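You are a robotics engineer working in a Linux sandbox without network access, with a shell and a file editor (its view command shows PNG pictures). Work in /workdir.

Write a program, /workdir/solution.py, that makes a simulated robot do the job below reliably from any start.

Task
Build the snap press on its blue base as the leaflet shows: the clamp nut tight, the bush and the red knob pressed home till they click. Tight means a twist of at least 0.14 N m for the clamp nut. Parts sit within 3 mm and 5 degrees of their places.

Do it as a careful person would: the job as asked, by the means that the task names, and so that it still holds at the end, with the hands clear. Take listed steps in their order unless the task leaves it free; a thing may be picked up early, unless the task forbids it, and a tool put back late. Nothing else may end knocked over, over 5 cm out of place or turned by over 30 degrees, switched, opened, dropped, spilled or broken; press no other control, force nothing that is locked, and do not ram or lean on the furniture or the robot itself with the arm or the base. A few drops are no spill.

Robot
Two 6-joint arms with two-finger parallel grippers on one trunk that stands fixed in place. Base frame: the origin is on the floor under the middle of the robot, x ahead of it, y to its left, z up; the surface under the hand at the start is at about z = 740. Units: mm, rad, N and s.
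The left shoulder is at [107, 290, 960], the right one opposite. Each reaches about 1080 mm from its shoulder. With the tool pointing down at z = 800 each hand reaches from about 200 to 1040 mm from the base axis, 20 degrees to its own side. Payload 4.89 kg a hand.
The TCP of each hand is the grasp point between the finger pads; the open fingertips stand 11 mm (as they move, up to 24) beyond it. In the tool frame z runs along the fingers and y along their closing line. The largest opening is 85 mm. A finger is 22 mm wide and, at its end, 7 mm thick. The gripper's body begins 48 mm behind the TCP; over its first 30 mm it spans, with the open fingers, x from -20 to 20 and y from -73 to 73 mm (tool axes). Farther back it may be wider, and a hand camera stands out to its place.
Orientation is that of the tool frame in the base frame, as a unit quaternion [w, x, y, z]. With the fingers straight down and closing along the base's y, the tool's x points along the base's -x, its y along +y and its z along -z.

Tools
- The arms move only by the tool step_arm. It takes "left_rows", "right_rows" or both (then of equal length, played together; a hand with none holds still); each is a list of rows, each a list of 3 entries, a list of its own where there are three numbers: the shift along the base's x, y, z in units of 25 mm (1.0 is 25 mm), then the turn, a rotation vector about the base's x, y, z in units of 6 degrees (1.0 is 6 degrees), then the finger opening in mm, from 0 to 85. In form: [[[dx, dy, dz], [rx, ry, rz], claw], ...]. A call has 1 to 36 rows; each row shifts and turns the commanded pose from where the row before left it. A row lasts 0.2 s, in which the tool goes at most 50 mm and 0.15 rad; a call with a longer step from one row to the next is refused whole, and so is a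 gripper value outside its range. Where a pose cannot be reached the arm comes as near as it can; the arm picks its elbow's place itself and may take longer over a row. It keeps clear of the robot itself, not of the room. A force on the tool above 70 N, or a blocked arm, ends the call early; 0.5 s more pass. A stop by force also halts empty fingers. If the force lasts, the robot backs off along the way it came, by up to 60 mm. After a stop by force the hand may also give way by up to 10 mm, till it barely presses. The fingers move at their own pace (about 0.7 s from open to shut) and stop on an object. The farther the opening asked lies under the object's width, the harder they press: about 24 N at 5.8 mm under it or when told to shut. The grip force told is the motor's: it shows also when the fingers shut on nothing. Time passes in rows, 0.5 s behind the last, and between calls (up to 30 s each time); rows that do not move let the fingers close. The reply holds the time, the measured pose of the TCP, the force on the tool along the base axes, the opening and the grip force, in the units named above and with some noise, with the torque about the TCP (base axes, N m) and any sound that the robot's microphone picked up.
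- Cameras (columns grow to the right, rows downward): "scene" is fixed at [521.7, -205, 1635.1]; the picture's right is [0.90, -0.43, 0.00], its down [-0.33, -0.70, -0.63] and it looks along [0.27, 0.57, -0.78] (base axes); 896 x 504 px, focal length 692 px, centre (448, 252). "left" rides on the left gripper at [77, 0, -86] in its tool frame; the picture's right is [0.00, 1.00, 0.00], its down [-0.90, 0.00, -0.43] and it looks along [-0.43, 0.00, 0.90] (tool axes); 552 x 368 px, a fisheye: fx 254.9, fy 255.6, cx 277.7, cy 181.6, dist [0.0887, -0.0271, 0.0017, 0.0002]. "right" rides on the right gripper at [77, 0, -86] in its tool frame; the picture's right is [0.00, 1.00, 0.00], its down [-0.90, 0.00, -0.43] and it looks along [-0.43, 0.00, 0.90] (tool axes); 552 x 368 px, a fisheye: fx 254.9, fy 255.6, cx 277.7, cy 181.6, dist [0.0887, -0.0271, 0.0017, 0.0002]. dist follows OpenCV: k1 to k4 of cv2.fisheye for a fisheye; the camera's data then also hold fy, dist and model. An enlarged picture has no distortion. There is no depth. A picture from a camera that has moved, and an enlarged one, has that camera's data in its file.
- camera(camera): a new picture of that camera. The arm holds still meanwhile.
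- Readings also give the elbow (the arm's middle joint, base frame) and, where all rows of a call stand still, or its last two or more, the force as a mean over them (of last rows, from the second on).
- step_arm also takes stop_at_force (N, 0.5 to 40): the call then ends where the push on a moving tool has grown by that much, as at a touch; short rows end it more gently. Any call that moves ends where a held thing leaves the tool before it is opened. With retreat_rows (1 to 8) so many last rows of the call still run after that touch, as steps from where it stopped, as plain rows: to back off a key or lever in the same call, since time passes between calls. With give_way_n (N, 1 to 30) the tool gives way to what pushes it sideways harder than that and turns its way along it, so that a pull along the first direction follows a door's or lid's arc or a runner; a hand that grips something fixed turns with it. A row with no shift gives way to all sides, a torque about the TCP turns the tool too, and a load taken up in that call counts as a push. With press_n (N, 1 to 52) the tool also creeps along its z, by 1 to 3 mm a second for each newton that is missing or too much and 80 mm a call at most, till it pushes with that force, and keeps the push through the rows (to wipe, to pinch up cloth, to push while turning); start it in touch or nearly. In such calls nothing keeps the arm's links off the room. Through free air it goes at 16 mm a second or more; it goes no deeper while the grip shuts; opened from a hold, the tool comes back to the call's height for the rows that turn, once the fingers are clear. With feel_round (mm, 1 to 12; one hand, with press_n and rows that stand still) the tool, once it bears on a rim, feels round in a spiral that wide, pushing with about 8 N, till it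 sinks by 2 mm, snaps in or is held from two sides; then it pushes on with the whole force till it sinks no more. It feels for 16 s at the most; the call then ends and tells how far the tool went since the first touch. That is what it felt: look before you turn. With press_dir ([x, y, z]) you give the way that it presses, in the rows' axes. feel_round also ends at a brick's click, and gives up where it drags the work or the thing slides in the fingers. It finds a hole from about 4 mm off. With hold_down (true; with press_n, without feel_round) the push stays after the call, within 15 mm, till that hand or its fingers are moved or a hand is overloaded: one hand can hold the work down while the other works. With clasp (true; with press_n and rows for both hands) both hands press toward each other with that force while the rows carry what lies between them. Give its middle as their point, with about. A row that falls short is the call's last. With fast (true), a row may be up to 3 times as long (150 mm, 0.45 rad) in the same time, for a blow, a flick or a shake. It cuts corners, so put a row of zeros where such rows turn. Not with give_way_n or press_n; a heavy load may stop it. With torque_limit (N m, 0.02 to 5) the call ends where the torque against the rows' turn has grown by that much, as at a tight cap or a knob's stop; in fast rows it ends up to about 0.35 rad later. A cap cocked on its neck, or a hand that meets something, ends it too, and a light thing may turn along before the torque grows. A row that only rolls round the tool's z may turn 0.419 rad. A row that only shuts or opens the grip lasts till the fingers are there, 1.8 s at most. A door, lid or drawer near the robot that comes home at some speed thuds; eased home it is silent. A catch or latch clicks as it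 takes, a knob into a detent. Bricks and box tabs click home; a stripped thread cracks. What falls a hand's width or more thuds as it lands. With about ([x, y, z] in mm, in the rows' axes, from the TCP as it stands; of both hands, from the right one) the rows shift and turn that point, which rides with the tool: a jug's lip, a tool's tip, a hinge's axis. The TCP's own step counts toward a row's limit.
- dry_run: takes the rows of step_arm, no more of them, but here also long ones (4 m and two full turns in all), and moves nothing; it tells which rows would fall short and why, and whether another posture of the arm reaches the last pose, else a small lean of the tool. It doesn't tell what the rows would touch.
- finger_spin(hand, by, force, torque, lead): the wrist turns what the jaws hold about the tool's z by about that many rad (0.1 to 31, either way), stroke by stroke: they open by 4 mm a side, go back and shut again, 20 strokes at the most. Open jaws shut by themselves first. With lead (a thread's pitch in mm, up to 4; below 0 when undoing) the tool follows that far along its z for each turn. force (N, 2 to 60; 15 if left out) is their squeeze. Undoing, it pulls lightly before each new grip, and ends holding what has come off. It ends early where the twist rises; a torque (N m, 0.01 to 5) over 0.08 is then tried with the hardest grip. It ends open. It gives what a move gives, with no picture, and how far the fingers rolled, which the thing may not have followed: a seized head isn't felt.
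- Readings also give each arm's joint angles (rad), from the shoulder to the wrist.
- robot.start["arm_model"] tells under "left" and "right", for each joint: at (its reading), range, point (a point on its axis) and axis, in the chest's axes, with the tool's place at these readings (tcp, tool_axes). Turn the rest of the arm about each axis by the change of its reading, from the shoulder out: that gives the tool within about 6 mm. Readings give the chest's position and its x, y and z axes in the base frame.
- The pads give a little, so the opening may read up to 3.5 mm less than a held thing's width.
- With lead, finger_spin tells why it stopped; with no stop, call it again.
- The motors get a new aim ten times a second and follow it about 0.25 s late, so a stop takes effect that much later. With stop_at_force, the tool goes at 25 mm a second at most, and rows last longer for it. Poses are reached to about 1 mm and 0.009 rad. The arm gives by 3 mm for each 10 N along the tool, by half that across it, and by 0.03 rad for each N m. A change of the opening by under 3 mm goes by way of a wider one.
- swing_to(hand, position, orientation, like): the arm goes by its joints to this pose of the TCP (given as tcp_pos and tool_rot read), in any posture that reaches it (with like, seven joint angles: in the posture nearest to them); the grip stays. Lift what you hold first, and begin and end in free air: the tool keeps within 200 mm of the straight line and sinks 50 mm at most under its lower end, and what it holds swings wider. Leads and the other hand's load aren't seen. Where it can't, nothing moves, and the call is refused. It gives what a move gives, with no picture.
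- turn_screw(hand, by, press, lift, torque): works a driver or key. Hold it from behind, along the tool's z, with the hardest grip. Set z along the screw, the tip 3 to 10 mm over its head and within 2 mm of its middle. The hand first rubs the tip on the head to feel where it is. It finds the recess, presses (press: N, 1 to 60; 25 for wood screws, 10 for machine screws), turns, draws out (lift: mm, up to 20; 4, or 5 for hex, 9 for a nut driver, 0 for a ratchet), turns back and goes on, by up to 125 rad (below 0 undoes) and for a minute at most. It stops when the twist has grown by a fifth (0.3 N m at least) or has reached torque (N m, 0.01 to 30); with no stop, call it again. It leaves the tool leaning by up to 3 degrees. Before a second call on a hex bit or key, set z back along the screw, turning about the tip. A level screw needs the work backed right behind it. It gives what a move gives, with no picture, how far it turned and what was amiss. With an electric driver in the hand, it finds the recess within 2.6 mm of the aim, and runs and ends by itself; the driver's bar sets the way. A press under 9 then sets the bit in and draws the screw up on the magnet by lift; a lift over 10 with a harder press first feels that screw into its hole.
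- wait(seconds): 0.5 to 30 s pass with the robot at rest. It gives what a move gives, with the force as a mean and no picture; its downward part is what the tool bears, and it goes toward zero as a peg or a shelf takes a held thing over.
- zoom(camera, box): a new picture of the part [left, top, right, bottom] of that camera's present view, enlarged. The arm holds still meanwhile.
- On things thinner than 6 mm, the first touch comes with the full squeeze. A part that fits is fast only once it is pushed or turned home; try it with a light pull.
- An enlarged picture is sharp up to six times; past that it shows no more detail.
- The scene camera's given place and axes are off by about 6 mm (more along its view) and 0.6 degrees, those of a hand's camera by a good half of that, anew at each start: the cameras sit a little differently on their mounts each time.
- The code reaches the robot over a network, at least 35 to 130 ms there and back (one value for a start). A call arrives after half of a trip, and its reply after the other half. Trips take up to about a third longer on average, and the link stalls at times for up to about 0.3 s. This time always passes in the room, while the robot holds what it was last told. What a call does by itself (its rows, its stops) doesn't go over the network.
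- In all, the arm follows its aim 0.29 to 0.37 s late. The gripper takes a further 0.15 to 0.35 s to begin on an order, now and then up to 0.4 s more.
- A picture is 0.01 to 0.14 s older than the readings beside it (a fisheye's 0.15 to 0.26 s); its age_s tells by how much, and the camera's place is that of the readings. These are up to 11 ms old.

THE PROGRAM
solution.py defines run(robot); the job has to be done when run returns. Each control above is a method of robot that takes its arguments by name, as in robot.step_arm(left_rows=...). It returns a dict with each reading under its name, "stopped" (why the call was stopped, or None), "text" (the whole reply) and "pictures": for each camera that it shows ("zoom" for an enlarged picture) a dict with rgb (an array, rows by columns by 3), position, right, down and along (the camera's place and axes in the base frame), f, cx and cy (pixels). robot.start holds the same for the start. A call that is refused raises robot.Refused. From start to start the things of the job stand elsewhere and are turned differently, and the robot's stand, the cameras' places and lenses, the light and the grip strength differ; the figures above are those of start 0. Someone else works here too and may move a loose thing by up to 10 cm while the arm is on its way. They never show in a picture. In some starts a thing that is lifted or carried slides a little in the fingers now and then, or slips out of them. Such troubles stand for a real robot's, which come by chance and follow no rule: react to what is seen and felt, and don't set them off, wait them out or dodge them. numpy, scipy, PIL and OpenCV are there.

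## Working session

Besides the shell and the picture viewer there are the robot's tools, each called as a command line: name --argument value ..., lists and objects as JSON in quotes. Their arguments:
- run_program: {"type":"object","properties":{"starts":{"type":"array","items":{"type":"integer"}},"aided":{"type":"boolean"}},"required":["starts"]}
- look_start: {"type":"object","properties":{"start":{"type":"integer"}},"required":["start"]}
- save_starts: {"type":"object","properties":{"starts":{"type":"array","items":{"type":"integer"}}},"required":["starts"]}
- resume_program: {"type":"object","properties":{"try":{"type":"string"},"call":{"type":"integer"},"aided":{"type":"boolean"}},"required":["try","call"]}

Start 0 reads:
time_s: 0.0
left_tcp_pos: [394.9, 397.8, 1110.7]
left_tool_rot: [0.0, 0.0, 1.0, 0.0]
left_force: [0.8, -1.1, 0.4]
left_moment: [-0.01, -0.01, 0.0]
left_finger_gap: 85.1
left_gripper_force: 0.1
left_joint angles: [-0.344, -0.449, 0.0, 1.993, 1.546, 1.571, -0.344]
left_elbow: [-111.5, 351.7, 1342.4]
right_tcp_pos: [560.4, 18.2, 1096.5]
right_tool_rot: [0.001, 0.0, 1.0, 0.0]
right_force: [0.3, 0.2, -0.4]
right_moment: [-0.03, 0.0, -0.03]
right_finger_gap: 85.4
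right_gripper_force: 0.0
right_joint angles: [0.517, 0.384, 0.0, 1.225, 1.611, 1.571, 0.517]
right_elbow: [194.4, -335.5, 1354.2]
chest position: [0.0, -0.0, 960.0]
chest axes: [[1.0, 0.0, 0.0], [0.0, 1.0, 0.0], [0.0, 0.0, 1.0]]
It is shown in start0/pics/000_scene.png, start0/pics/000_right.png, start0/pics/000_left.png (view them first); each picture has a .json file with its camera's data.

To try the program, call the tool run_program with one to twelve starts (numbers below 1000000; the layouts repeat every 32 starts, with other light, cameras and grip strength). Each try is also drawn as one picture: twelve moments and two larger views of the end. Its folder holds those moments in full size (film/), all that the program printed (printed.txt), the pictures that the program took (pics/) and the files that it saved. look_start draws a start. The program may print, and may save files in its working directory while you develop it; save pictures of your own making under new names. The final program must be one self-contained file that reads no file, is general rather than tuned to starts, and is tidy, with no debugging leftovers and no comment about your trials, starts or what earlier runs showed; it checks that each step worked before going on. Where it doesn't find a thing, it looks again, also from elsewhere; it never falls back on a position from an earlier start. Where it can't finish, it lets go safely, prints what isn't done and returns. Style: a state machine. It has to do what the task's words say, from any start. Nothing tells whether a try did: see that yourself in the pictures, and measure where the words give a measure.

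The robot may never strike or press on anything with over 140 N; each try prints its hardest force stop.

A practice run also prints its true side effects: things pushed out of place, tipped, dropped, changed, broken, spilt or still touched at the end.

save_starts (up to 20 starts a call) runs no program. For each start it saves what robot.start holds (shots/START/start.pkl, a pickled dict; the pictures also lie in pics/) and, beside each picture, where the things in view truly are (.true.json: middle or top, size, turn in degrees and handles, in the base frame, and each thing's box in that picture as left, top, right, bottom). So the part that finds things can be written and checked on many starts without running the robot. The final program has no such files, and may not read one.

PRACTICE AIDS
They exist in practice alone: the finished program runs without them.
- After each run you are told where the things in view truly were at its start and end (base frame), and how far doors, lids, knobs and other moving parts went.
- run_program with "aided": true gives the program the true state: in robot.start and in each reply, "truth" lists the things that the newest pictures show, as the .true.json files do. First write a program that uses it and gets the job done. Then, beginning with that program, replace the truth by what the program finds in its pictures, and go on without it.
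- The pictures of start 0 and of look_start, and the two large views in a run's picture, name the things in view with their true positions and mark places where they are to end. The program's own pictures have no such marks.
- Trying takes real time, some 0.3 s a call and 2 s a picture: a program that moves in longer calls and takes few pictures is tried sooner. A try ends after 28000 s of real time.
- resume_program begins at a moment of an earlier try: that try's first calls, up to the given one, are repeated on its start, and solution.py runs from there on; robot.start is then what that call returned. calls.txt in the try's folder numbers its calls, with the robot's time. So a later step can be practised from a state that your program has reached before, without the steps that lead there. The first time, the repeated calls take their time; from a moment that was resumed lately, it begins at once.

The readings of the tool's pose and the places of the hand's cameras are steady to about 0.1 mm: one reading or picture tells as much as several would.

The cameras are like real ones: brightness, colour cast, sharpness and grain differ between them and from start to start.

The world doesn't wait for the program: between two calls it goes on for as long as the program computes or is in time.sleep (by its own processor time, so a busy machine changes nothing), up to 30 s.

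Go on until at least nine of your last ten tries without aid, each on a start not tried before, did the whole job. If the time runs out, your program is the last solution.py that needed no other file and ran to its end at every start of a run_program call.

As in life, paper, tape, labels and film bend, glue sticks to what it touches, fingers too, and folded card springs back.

```bash
cd /workdir; ls -laR . | head -50; nproc; free -g; python3 -V; pip list 2>/dev/null
```

```text
.:
total 16
drwxr-xr-x  4 agent agent 4096 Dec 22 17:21 .
drwxr-xr-x 22 root  root  4096 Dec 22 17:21 ..
drwxr-xr-x  2 agent agent 4096 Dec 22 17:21 pics
drwxr-xr-x  3 agent agent 4096 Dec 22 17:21 start0

./pics:
total 8
drwxr-xr-x 2 agent agent 4096 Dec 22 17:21 .
drwxr-xr-x 4 agent agent 4096 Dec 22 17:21 ..

./start0:
total 12
drwxr-xr-x 3 agent agent 4096 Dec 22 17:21 .
drwxr-xr-x 4 agent agent 4096 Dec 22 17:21 ..
drwxr-xr-x 2 agent agent 4096 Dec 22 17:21 pics

./start0/pics:
total 1060
drwxr-xr-x 2 agent agent   4096 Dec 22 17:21 .
drwxr-xr-x 3 agent agent   4096 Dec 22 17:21 ..
-rw-r--r-- 1 agent agent    269 Jan  1  1970 000_left.json
-rw-r--r-- 1 agent agent 256789 Jan  1  1970 000_left.png
-rw-r--r-- 1 agent agent    265 Jan  1  1970 000_right.json
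-rw-r--r-- 1 agent agent 261744 Jan  1  1970 000_right.png
-rw-r--r-- 1 agent agent    196 Jan  1  1970 000_scene.json
-rw-r--r-- 1 agent agent 544592 Jan  1  1970 000_scene.png
2
               total        used        free      shared  buff/cache   available
Mem:               3           0           3           0           0           3
Swap:              0           0           0
Python 3.13.15
```

View /workdir/start0/pics/000_scene.png

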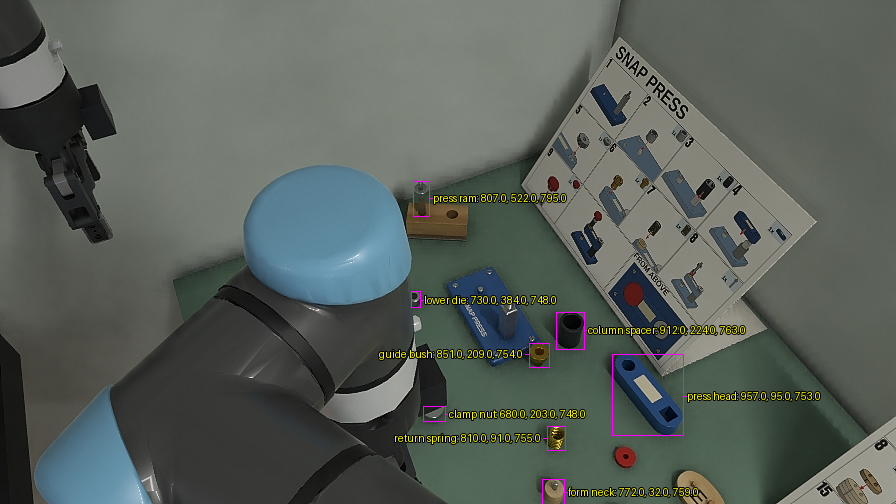

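View /workdir/start0/pics/000_right.png

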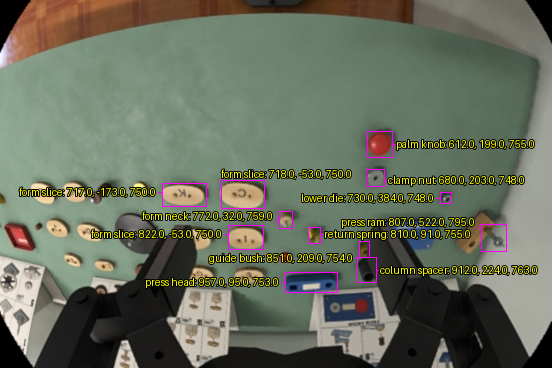

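View /workdir/start0/pics/000_left.png

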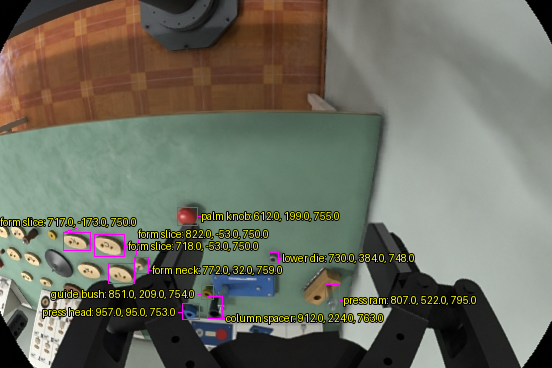

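```bash
cd /workdir; cat start0/pics/*.json; python3 -c "
import numpy, scipy, cv2, PIL; print(numpy.__version__, scipy.__version__, cv2.__version__, PIL.__version__)"; python3 -c "import matplotlib" ; python3 -c "import sklearn"; python3 -c "import torch"; which gcc g++ cc
cat > solution.py <<'E'
from PIL import Image
def run(robot):
    print(robot.start.keys())
    for k,v in robot.start.items():
        if k!='pictures': print(k,v)
    print([m for m in dir(robot) if not m.startswith('_')])
    r=robot.zoom(camera='scene',box=[510,30,830,380])
    print(r['text'])
    print({k:(v if k!='rgb' else v.shape) for k,v in r['pictures']['zoom'].items()})
    for b in ([560,40,720,170],[640,110,820,260],[520,120,680,280],[600,220,760,380],[430,250,600,380]):
        robot.zoom(camera='scene',box=b)
E
```

```text
{"position": [316.8, 397.9, 1196.2], "right": [0.0007, 1.0, 0.0008], "down": [0.9025, -0.0009, 0.4308], "along": [0.4308, 0.0006, -0.9025], "f": 254.9, "cx": 277.7, "cy": 181.6, "fy": 255.6, "dist": [0.0887, -0.0271, 0.0017, 0.0002], "model": "fisheye", "age_s": 0.206}{"position": [484.6, 19.5, 1182.0], "right": [0.0006, 1.0, 0.0014], "down": [0.902, -0.0012, 0.4318], "along": [0.4318, 0.001, -0.902], "f": 254.9, "cx": 277.7, "cy": 181.6, "fy": 255.6, "dist": [0.0887, -0.0271, 0.0017, 0.0002], "model": "fisheye", "age_s": 0.173}{"position": [521.7, -205.0, 1635.1], "right": [0.9043, -0.4268, 0.0], "down": [-0.3316, -0.7026, -0.6295], "along": [0.2687, 0.5693, -0.777], "f": 692.4, "cx": 448.0, "cy": 252.0, "age_s": 0.081}2.3.5 1.16.1 4.12.0 12.3.0Traceback (most recent call last):
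  File "<string>", line 1, in <module>
    import matplotlib
ModuleNotFoundError: No module named 'matplotlib'
Traceback (most recent call last):
  File "<string>", line 1, in <module>
    import sklearn
ModuleNotFoundError: No module named 'sklearn'
Traceback (most recent call last):
  File "<string>", line 1, in <module>
    import torch
ModuleNotFoundError: No module named 'torch'
which: no gcc in (/usr/local/sbin:/usr/local/bin:/usr/sbin:/usr/bin:/sbin:/bin)
which: no g++ in (/usr/local/sbin:/usr/local/bin:/usr/sbin:/usr/bin:/sbin:/bin)
which: no cc in (/usr/local/sbin:/usr/local/bin:/usr/sbin:/usr/bin:/sbin:/bin)
```

run_program --starts '[0]' --aided true

```text
start 0: the program ran to its end; ended at 0 s after 6 calls; force stops 0; side effects: none; picture: runs/001_start0/film.png
truly, at the start (base frame, mm): lower die middle [730.0, 384.0, 748.0], turned -28.0 degrees; column spacer middle [912.0, 224.0, 763.0], turned -171.0 degrees; press head middle [957.0, 95.0, 753.0], turned -86.0 degrees; return spring middle [810.0, 91.0, 755.0], turned -15.0 degrees; press ram middle [807.0, 522.0, 795.0], turned -119.0 degrees; clamp nut middle [680.0, 203.0, 748.0], turned -131.0 degrees; guide bush middle [851.0, 209.0, 754.0], turned -54.0 degrees; palm knob middle [612.0, 199.0, 755.0], turned 105.0 degrees; form slice middle [718.0, -53.0, 750.0], turned -97.0 degrees; form neck middle [772.0, 32.0, 759.0], turned -90.0 degrees; form slice middle [717.0, -173.0, 750.0], turned -91.0 degrees; form slice middle [822.0, -53.0, 750.0], turned -90.0 degrees
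truly, at the end (base frame, mm): lower die middle [730.0, 384.0, 748.0], turned -28.0 degrees; column spacer middle [912.0, 224.0, 763.0], turned -171.0 degrees; press head middle [957.0, 95.0, 753.0], turned -86.0 degrees; return spring middle [810.0, 91.0, 755.0], turned -15.0 degrees; press ram middle [807.0, 522.0, 795.0], turned -119.0 degrees; clamp nut middle [680.0, 203.0, 748.0], turned -131.0 degrees; guide bush middle [851.0, 209.0, 754.0], turned -54.0 degrees; palm knob middle [612.0, 199.0, 755.0], turned 105.0 degrees; form slice middle [718.0, -53.0, 750.0], turned -97.0 degrees; form neck middle [772.0, 32.0, 759.0], turned -90.0 degrees; form slice middle [717.0, -173.0, 750.0], turned -91.0 degrees; form slice middle [822.0, -53.0, 750.0], turned -90.0 degrees
]}, {'name': 'palm knob', 'centre': [612.0, 199.0, 755.0], 'size': [44.0, 44.0, 29.0], 'yaw': 105.0, 'tilt': 0, 'foot_top_z': [740.0, 769.0]}, {'name': 'form slice', 'centre': [718.0, -53.0, 750.0], 'size': [84.0, 54.0, 20.0], 'yaw': -97.0, 'tilt': 0, 'foot_top_z': [740.0, 760.0]}, {'name': 'form neck', 'centre': [772.0, 32.0, 759.0], 'size': [28.0, 28.0, 38.0], 'yaw': -90.0, 'tilt': 0, 'foot_top_z': [740.0, 778.0]}, {'name': 'form slice', 'centre': [717.0, -173.0, 750.0], 'size': [89.0, 44.0, 20.0], 'yaw': -91.0, 'tilt': 0, 'foot_top_z': [740.0, 760.0]}, {'name': 'form slice', 'centre': [822.0, -53.0, 750.0], 'size': [75.0, 56.0, 20.0], 'yaw': -90.0, 'tilt': 0, 'foot_top_z': [740.0, 760.0]}]
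arm_model {'left': {'at': [-0.34453, -0.4482, 0.0, 1.99404, 1.54584, 1.5708, -0.34453], 'range': [[-2.96706, 2.96706], [-1.65806, 1.95477], [0.0, 0.0], [0.03491, 2.86234], [-1.15192, 4.76475], [-2.96706, 2.96706], [-3.05433, 3.05433]], 'point': [[60.0, 420.0, 0.0], [106.6, 290.1, 0.0], [106.6, 290.1, 0.0], [-111.0, 351.2, 383.0], [257.9, 483.6, 392.8], [300.8, 364.0, 392.8], [394.9, 397.8, 292.8]], 'axis': [[0.0, 0.0, -1.0], [-0.3378, 0.9412, 0.0], [0.0, 0.0, 0.0], [-0.3378, 0.9412, 0.0], [0.3378, -0.9412, 0.0], [0.9412, 0.3378, -0.0001], [0.0, 0.0001, 1.0]], 'slides': [False, False, False, False, False, False, False], 'tcp': [394.9, 397.8, 150.8], 'tool_axes': [[-1.0, 0.0, 0.0], [0.0, 1.0, -0.0001], [0.0, -0.0001, -1.0]]}, 'right': {'at': [0.51627, 0.38467, 0.0, 1.22592, 1.61181, 1.57097, 0.51609], 'range': [[-2.96706, 2.96706], [-1.65806, 1.95477], [0.0, 0.0], [0.03491, 2.86234], [-1.15192, 4.76475], [-2.96706, 2.96706], [-3.05433, 3.05433]], 'point': [[60.0, -420.0, 0.0], [-8.1, -300.0, 0.0], [-8.1, -300.0, 0.0], [195.2, -335.2, 393.9], [535.9, -141.8, 378.4], [473.2, -31.4, 378.4], [560.2, 18.1, 278.5]], 'axis': [[0.0, 0.0, 1.0], [-0.4937, 0.8696, 0.0], [0.0, 0.0, 0.0], [-0.4937, 0.8696, 0.0], [0.4937, -0.8696, 0.0], [-0.8696, -0.4937, -0.0012], [0.0012, 0.0004, -1.0]], 'slides': [False, False, False, False, False, False, False], 'tcp': [560.4, 18.1, 136.4], 'tool_axes': [[-1.0, -0.0003, -0.0012], [-0.0003, 1.0, 0.0004], [0.0012, 0.0004, -1.0]]}}
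['Refused', 'start']
1.44 times; it has an f, cx and cy of its own
{'position': array([ 521.7, -205. , 1635.1]), 'right': array([ 0.9043, -0.4268,  0.    ]), 'down': array([-0.3316, -0.7026, -0.6295]), 'along': array([ 0.2687,  0.5693, -0.777 ]), 'f': 997.0, 'cx': 250.9, 'cy': 319.7, 'age_s': 0.084, 'rgb': (504, 896, 3)}
```

save_starts --starts '[0,1,2,3,4,5,6,7,8,9,10,11,12,13,14,15]'

```text
shots/0: start.pkl, pics/000_scene.true.json, pics/000_right.true.json, pics/000_left.true.json
shots/1: start.pkl, pics/000_scene.true.json, pics/000_right.true.json, pics/000_left.true.json
shots/2: start.pkl, pics/000_scene.true.json, pics/000_right.true.json, pics/000_left.true.json
shots/3: start.pkl, pics/000_scene.true.json, pics/000_right.true.json, pics/000_left.true.json
shots/4: start.pkl, pics/000_scene.true.json, pics/000_right.true.json, pics/000_left.true.json
shots/5: start.pkl, pics/000_scene.true.json, pics/000_right.true.json, pics/000_left.true.json
shots/6: start.pkl, pics/000_scene.true.json, pics/000_right.true.json, pics/000_left.true.json
shots/7: start.pkl, pics/000_scene.true.json, pics/000_right.true.json, pics/000_left.true.json
shots/8: start.pkl, pics/000_scene.true.json, pics/000_right.true.json, pics/000_left.true.json
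shots/9: start.pkl, pics/000_scene.true.json, pics/000_right.true.json, pics/000_left.true.json
shots/10: start.pkl, pics/000_scene.true.json, pics/000_right.true.json, pics/000_left.true.json
shots/11: start.pkl, pics/000_scene.true.json, pics/000_right.true.json, pics/000_left.true.json
shots/12: start.pkl, pics/000_scene.true.json, pics/000_right.true.json, pics/000_left.true.json
shots/13: start.pkl, pics/000_scene.true.json, pics/000_right.true.json, pics/000_left.true.json
shots/14: start.pkl, pics/000_scene.true.json, pics/000_right.true.json, pics/000_left.true.json
shots/15: start.pkl, pics/000_scene.true.json, pics/000_right.true.json, pics/000_left.true.json
```

```bash
cd /workdir; ls -R runs/001_start0; cat runs/001_start0/printed.txt | head -c 7000; cat runs/001_start0/calls.txt; cat shots/0/pics/000_scene.true.json
```

```text
runs/001_start0:
calls.txt
film
film.png
pics
printed.txt
solution.py

runs/001_start0/film:
00_0s.png
01_0s.png
02_0s.png
03_0s.png
04_0s.png
05_0s.png
06_0s.png
07_0s.png
08_0s.png
09_0s.png
10_0s.png
11_0s.png

runs/001_start0/pics:
000_left.json
000_left.png
000_right.json
000_right.png
000_scene.json
000_scene.png
001_zoom.json
001_zoom.png
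002_zoom.json
002_zoom.png
003_zoom.json
003_zoom.png
004_zoom.json
004_zoom.png
005_zoom.json
005_zoom.png
006_zoom.json
006_zoom.png
dict_keys(['stopped', 'text', 'time_s', 'left_tcp_pos', 'left_tool_rot', 'left_force', 'left_moment', 'left_finger_gap', 'left_gripper_force', 'left_joint angles', 'left_elbow', 'right_tcp_pos', 'right_tool_rot', 'right_force', 'right_moment', 'right_finger_gap', 'right_gripper_force', 'right_joint angles', 'right_elbow', 'chest position', 'chest axes', 'truth', 'pictures', 'arm_model'])
stopped None
text time_s: 0.0
left_tcp_pos: [394.9, 397.8, 1110.7]
left_tool_rot: [0.0, 0.0, 1.0, 0.0]
left_force: [0.8, -1.1, 0.4]
left_moment: [-0.01, -0.01, 0.0]
left_finger_gap: 85.1
left_gripper_force: 0.1
left_joint angles: [-0.344, -0.449, 0.0, 1.993, 1.546, 1.571, -0.344]
left_elbow: [-111.5, 351.7, 1342.4]
right_tcp_pos: [560.4, 18.2, 1096.5]
right_tool_rot: [0.001, 0.0, 1.0, 0.0]
right_force: [0.3, 0.2, -0.4]
right_moment: [-0.03, 0.0, -0.03]
right_finger_gap: 85.4
right_gripper_force: 0.0
right_joint angles: [0.517, 0.384, 0.0, 1.225, 1.611, 1.571, 0.517]
right_elbow: [194.4, -335.5, 1354.2]
chest position: [0.0, -0.0, 960.0]
chest axes: [[1.0, 0.0, 0.0], [0.0, 1.0, 0.0], [0.0, 0.0, 1.0]]
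time_s 0.0
left_tcp_pos [394.9, 397.8, 1110.7]
left_tool_rot [0.0, 0.0, 1.0, 0.0]
left_force [0.8, -1.1, 0.4]
left_moment [-0.01, -0.01, 0.0]
left_finger_gap 85.1
left_gripper_force 0.1
left_joint angles [-0.344, -0.449, 0.0, 1.993, 1.546, 1.571, -0.344]
left_elbow [-111.5, 351.7, 1342.4]
right_tcp_pos [560.4, 18.2, 1096.5]
right_tool_rot [0.001, 0.0, 1.0, 0.0]
right_force [0.3, 0.2, -0.4]
right_moment [-0.03, 0.0, -0.03]
right_finger_gap 85.4
right_gripper_force 0.0
right_joint angles [0.517, 0.384, 0.0, 1.225, 1.611, 1.571, 0.517]
right_elbow [194.4, -335.5, 1354.2]
chest position [0.0, -0.0, 960.0]
chest axes [[1.0, 0.0, 0.0], [0.0, 1.0, 0.0], [0.0, 0.0, 1.0]]
truth [{'name': 'lower die', 'centre': [730.0, 384.0, 748.0], 'size': [20.0, 20.0, 16.0], 'yaw': -28.0, 'tilt': 0, 'foot_top_z': [740.0, 756.0]}, {'name': 'column spacer', 'centre': [912.0, 224.0, 763.0], 'size': [35.0, 35.0, 46.0], 'yaw': -171.0, 'tilt': 0, 'foot_top_z': [740.0, 786.0]}, {'name': 'press head', 'centre': [957.0, 95.0, 753.0], 'size': [123.0, 38.0, 26.0], 'yaw': -86.0, 'tilt': 0, 'foot_top_z': [740.0, 766.0]}, {'name': 'return spring', 'centre': [810.0, 91.0, 755.0], 'size': [22.0, 22.0, 30.0], 'yaw': -15.0, 'tilt': 0, 'foot_top_z': [740.0, 770.0]}, {'name': 'press ram', 'centre': [807.0, 522.0, 795.0], 'size': [24.0, 24.0, 102.0], 'yaw': -119.0, 'tilt': 0, 'foot_top_z': [744.0, 846.0]}, {'name': 'clamp nut', 'centre': [680.0, 203.0, 748.0], 'size': [34.0, 34.0, 16.0], 'yaw': -131.0, 'tilt': 0, 'foot_top_z': [740.0, 756.0]}, {'name': 'guide bush', 'centre': [851.0, 209.0, 754.0], 'size': [28.0, 28.0, 29.0], 'yaw': -54.0, 'tilt': 0, 'foot_top_z': [740.0, 769.0]}, {'name': 'palm knob', 'centre': [612.0, 199.0, 755.0], 'size': [44.0, 44.0, 29.0], 'yaw': 105.0, 'tilt': 0, 'foot_top_z': [740.0, 769.0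]}, {'name': 'form slice', 'centre': [718.0, -53.0, 750.0], 'size': [84.0, 54.0, 20.0], 'yaw': -97.0, 'tilt': 0, 'foot_top_z': [740.0, 760.0]}, {'name': 'form neck', 'centre': [772.0, 32.0, 759.0], 'size': [28.0, 28.0, 38.0], 'yaw': -90.0, 'tilt': 0, 'foot_top_z': [740.0, 778.0]}, {'name': 'form slice', 'centre': [717.0, -173.0, 750.0], 'size': [89.0, 44.0, 20.0], 'yaw': -91.0, 'tilt': 0, 'foot_top_z': [740.0, 760.0]}, {'name': 'form slice', 'centre': [822.0, -53.0, 750.0], 'size': [75.0, 56.0, 20.0], 'yaw': -90.0, 'tilt': 0, 'foot_top_z': [740.0, 760.0]}]
arm_model {'left': {'at': [-0.34453, -0.4482, 0.0, 1.99404, 1.54584, 1.5708, -0.34453], 'range': [[-2.96706, 2.96706], [-1.65806, 1.95477], [0.0, 0.0], [0.03491, 2.86234], [-1.15192, 4.76475], [-2.96706, 2.96706], [-3.05433, 3.05433]], 'point': [[60.0, 420.0, 0.0], [106.6, 290.1, 0.0], [106.6, 290.1, 0.0], [-111.0, 351.2, 383.0], [257.9, 483.6, 392.8], [300.8, 364.0, 392.8], [394.9, 397.8, 292.8]], 'axis': [[0.0, 0.0, -1.0], [-0.3378, 0.9412, 0.0], [0.0, 0.0, 0.0], [-0.3378, 0.9412, 0.0], [0.3378, -0.9412, 0.0], [0.9412, 0.3378, -0.0001], [0.0, 0.0001, 1.0]], 'slides': [False, False, False, False, False, False, False], 'tcp': [394.9, 397.8, 150.8], 'tool_axes': [[-1.0, 0.0, 0.0], [0.0, 1.0, -0.0001], [0.0, -0.0001, -1.0]]}, 'right': {'at': [0.51627, 0.38467, 0.0, 1.22592, 1.61181, 1.57097, 0.51609], 'range': [[-2.96706, 2.96706], [-1.65806, 1.95477], [0.0, 0.0], [0.03491, 2.86234], [-1.15192, 4.76475], [-2.96706, 2.96706], [-3.05433, 3.05433]], 'point': [[60.0, -420.0, 0.0], [-8.1, -300.0, 0.0], [-8.1, -300.0, 0.0], [195.2, -335.2, 393.9], [535.9, -141.8, 378.4], [473.2, -31.4, 378.4], [560.2, 18.1, 278.5]], 'axis': [[0.0, 0.0, 1.0], [-0.4937, 0.8696, 0.0], [0.0, 0.0, 0.0], [-0.4937, 0.8696, 0.0], [0.4937, -0.8696, 0.0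], [-0.8696, -0.4937, -0.0012], [0.0012, 0.0004, -1.0]], 'slides': [False, False, False, False, False, False, False], 'tcp': [560.4, 18.1, 136.4], 'tool_axes': [[-1.0, -0.0003, -0.0012], [-0.0003, 1.0, 0.0004], [0.0012, 0.0004, -1.0]]}}
['Refused', 'start']
1.44 times; it has an f, cx and cy of its own
{'position': array([ 521.7, -205. , 1635.1]), 'right': array([ 0.9043, -0.4268,  0.    ]), 'down': array([-0.3316, -0.7026, -0.6295]), 'along': array([ 0.2687,  0.5693, -0.777 ]), 'f': 997.0, 'cx': 250.9, 'cy': 319.7, 'age_s': 0.084, 'rgb': (504, 896, 3)}
1 0.1 s zoom
2 0.1 s zoom
3 0.2 s zoom
4 0.2 s zoom
5 0.3 s zoom
6 0.3 s zoom
{"time_s": 0.0, "things": [{"name": "lower die", "centre": [730.0, 384.0, 748.0], "size": [20.0, 20.0, 16.0], "yaw": -28.0, "tilt": 0, "foot_top_z": [740.0, 756.0], "box": [411, 291, 420, 307]}, {"name": "column spacer", "centre": [912.0, 224.0, 763.0], "size": [35.0, 35.0, 46.0], "yaw": -171.0, "tilt": 0, "foot_top_z": [740.0, 786.0], "box": [556, 312, 584, 349]}, {"name": "press head", "centre": [957.0, 95.0, 753.0], "size": [123.0, 38.0, 26.0], "yaw": -86.0, "tilt": 0, "foot_top_z": [740.0, 766.0], "box": [612, 354, 683, 435]}, {"name": "return spring", "centre": [810.0, 91.0, 755.0], "size": [22.0, 22.0, 30.0], "yaw": -15.0, "tilt": 0, "foot_top_z": [740.0, 770.0], "box": [547, 426, 565, 450]}, {"name": "press ram", "centre": [807.0, 522.0, 795.0], "size": [24.0, 24.0, 102.0], "yaw": -119.0, "tilt": 0, "foot_top_z": [744.0, 846.0], "box": [413, 181, 429, 216]}, {"name": "clamp nut", "centre": [680.0, 203.0, 748.0], "size": [34.0, 34.0, 16.0], "yaw": -131.0, "tilt": 0, "foot_top_z": [740.0, 756.0], "box": [423, 406, 445, 421]}, {"name": "guide bush", "centre": [851.0, 209.0, 754.0], "size": [28.0, 28.0, 29.0], "yaw": -54.0, "tilt": 0, "foot_top_z":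 [740.0, 769.0], "box": [529, 343, 549, 367]}, {"name": "palm knob", "centre": [612.0, 199.0, 755.0], "size": [44.0, 44.0, 29.0], "yaw": 105.0, "tilt": 0, "foot_top_z": [740.0, 769.0]}, {"name": "form slice", "centre": [718.0, -53.0, 750.0], "size": [84.0, 54.0, 20.0], "yaw": -97.0, "tilt": 0, "foot_top_z": [740.0, 760.0]}, {"name": "form neck", "centre": [772.0, 32.0, 759.0], "size": [28.0, 28.0, 38.0], "yaw": -90.0, "tilt": 0, "foot_top_z": [740.0, 778.0], "box": [542, 479, 564, 504]}, {"name": "form slice", "centre": [717.0, -173.0, 750.0], "size": [89.0, 44.0, 20.0], "yaw": -91.0, "tilt": 0, "foot_top_z": [740.0, 760.0]}, {"name": "form slice", "centre": [822.0, -53.0, 750.0], "size": [75.0, 56.0, 20.0], "yaw": -90.0, "tilt": 0, "foot_top_z": [740.0, 760.0]}]}
```

View /workdir/runs/001_start0/pics/001_zoom.png

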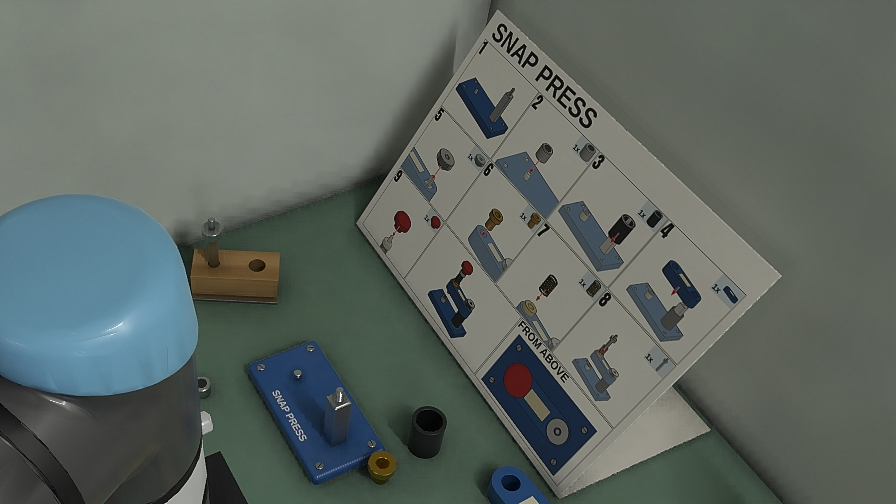

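View /workdir/runs/001_start0/film.png

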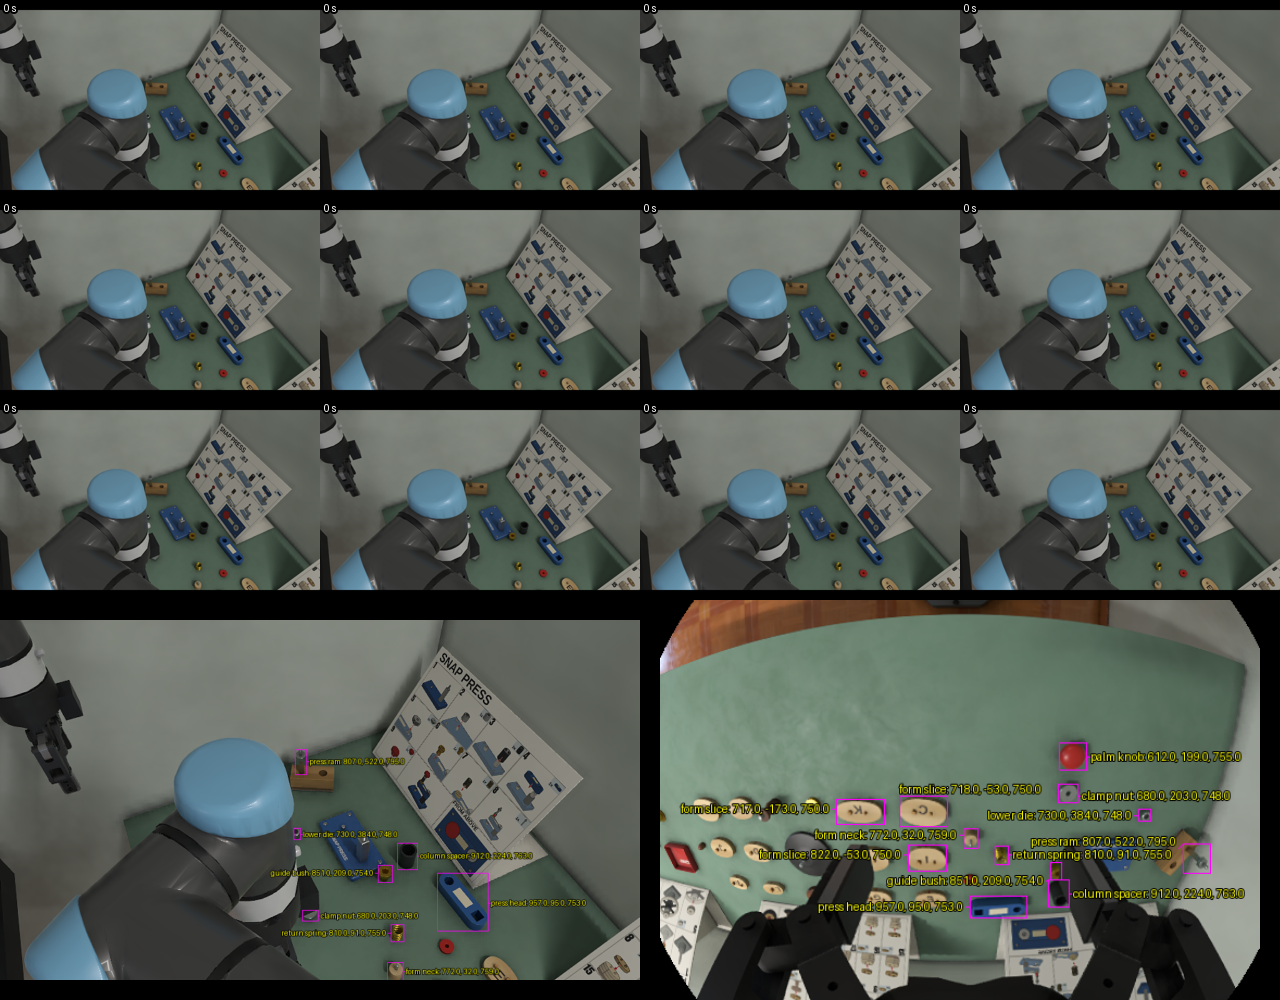

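```bash
cd /workdir; cat > tl.py <<'E'
import sys, numpy as np, cv2
def montage(files,out,cols=2,scale=1.0):
    ims=[cv2.imread(f) if isinstance(f,str) else f for f in files]
    ims=[cv2.resize(i,None,fx=scale,fy=scale,interpolation=cv2.INTER_AREA if scale<1 else cv2.INTER_CUBIC) for i in ims]
    h=max(i.shape[0] for i in ims);w=max(i.shape[1] for i in ims)
    rows=(len(ims)+cols-1)//cols
    M=np.zeros((rows*h,cols*w,3),np.uint8)
    for k,i in enumerate(ims):
        M[k//cols*h:k//cols*h+i.shape[0],k%cols*w:k%cols*w+i.shape[1]]=i
    cv2.imwrite(out,M)
if __name__=='__main__':
    montage(sys.argv[4:],sys.argv[1],int(sys.argv[2]),float(sys.argv[3]))
E
python3 tl.py /tmp/m.png 2 1 runs/001_start0/pics/00[2-5]_zoom.png
python3 tl.py /tmp/m2.png 3 0.7 shots/{1,2,3,4,5,6,7,8,9,10,11,12}/pics/000_scene.png
```

```text
(no output)
```

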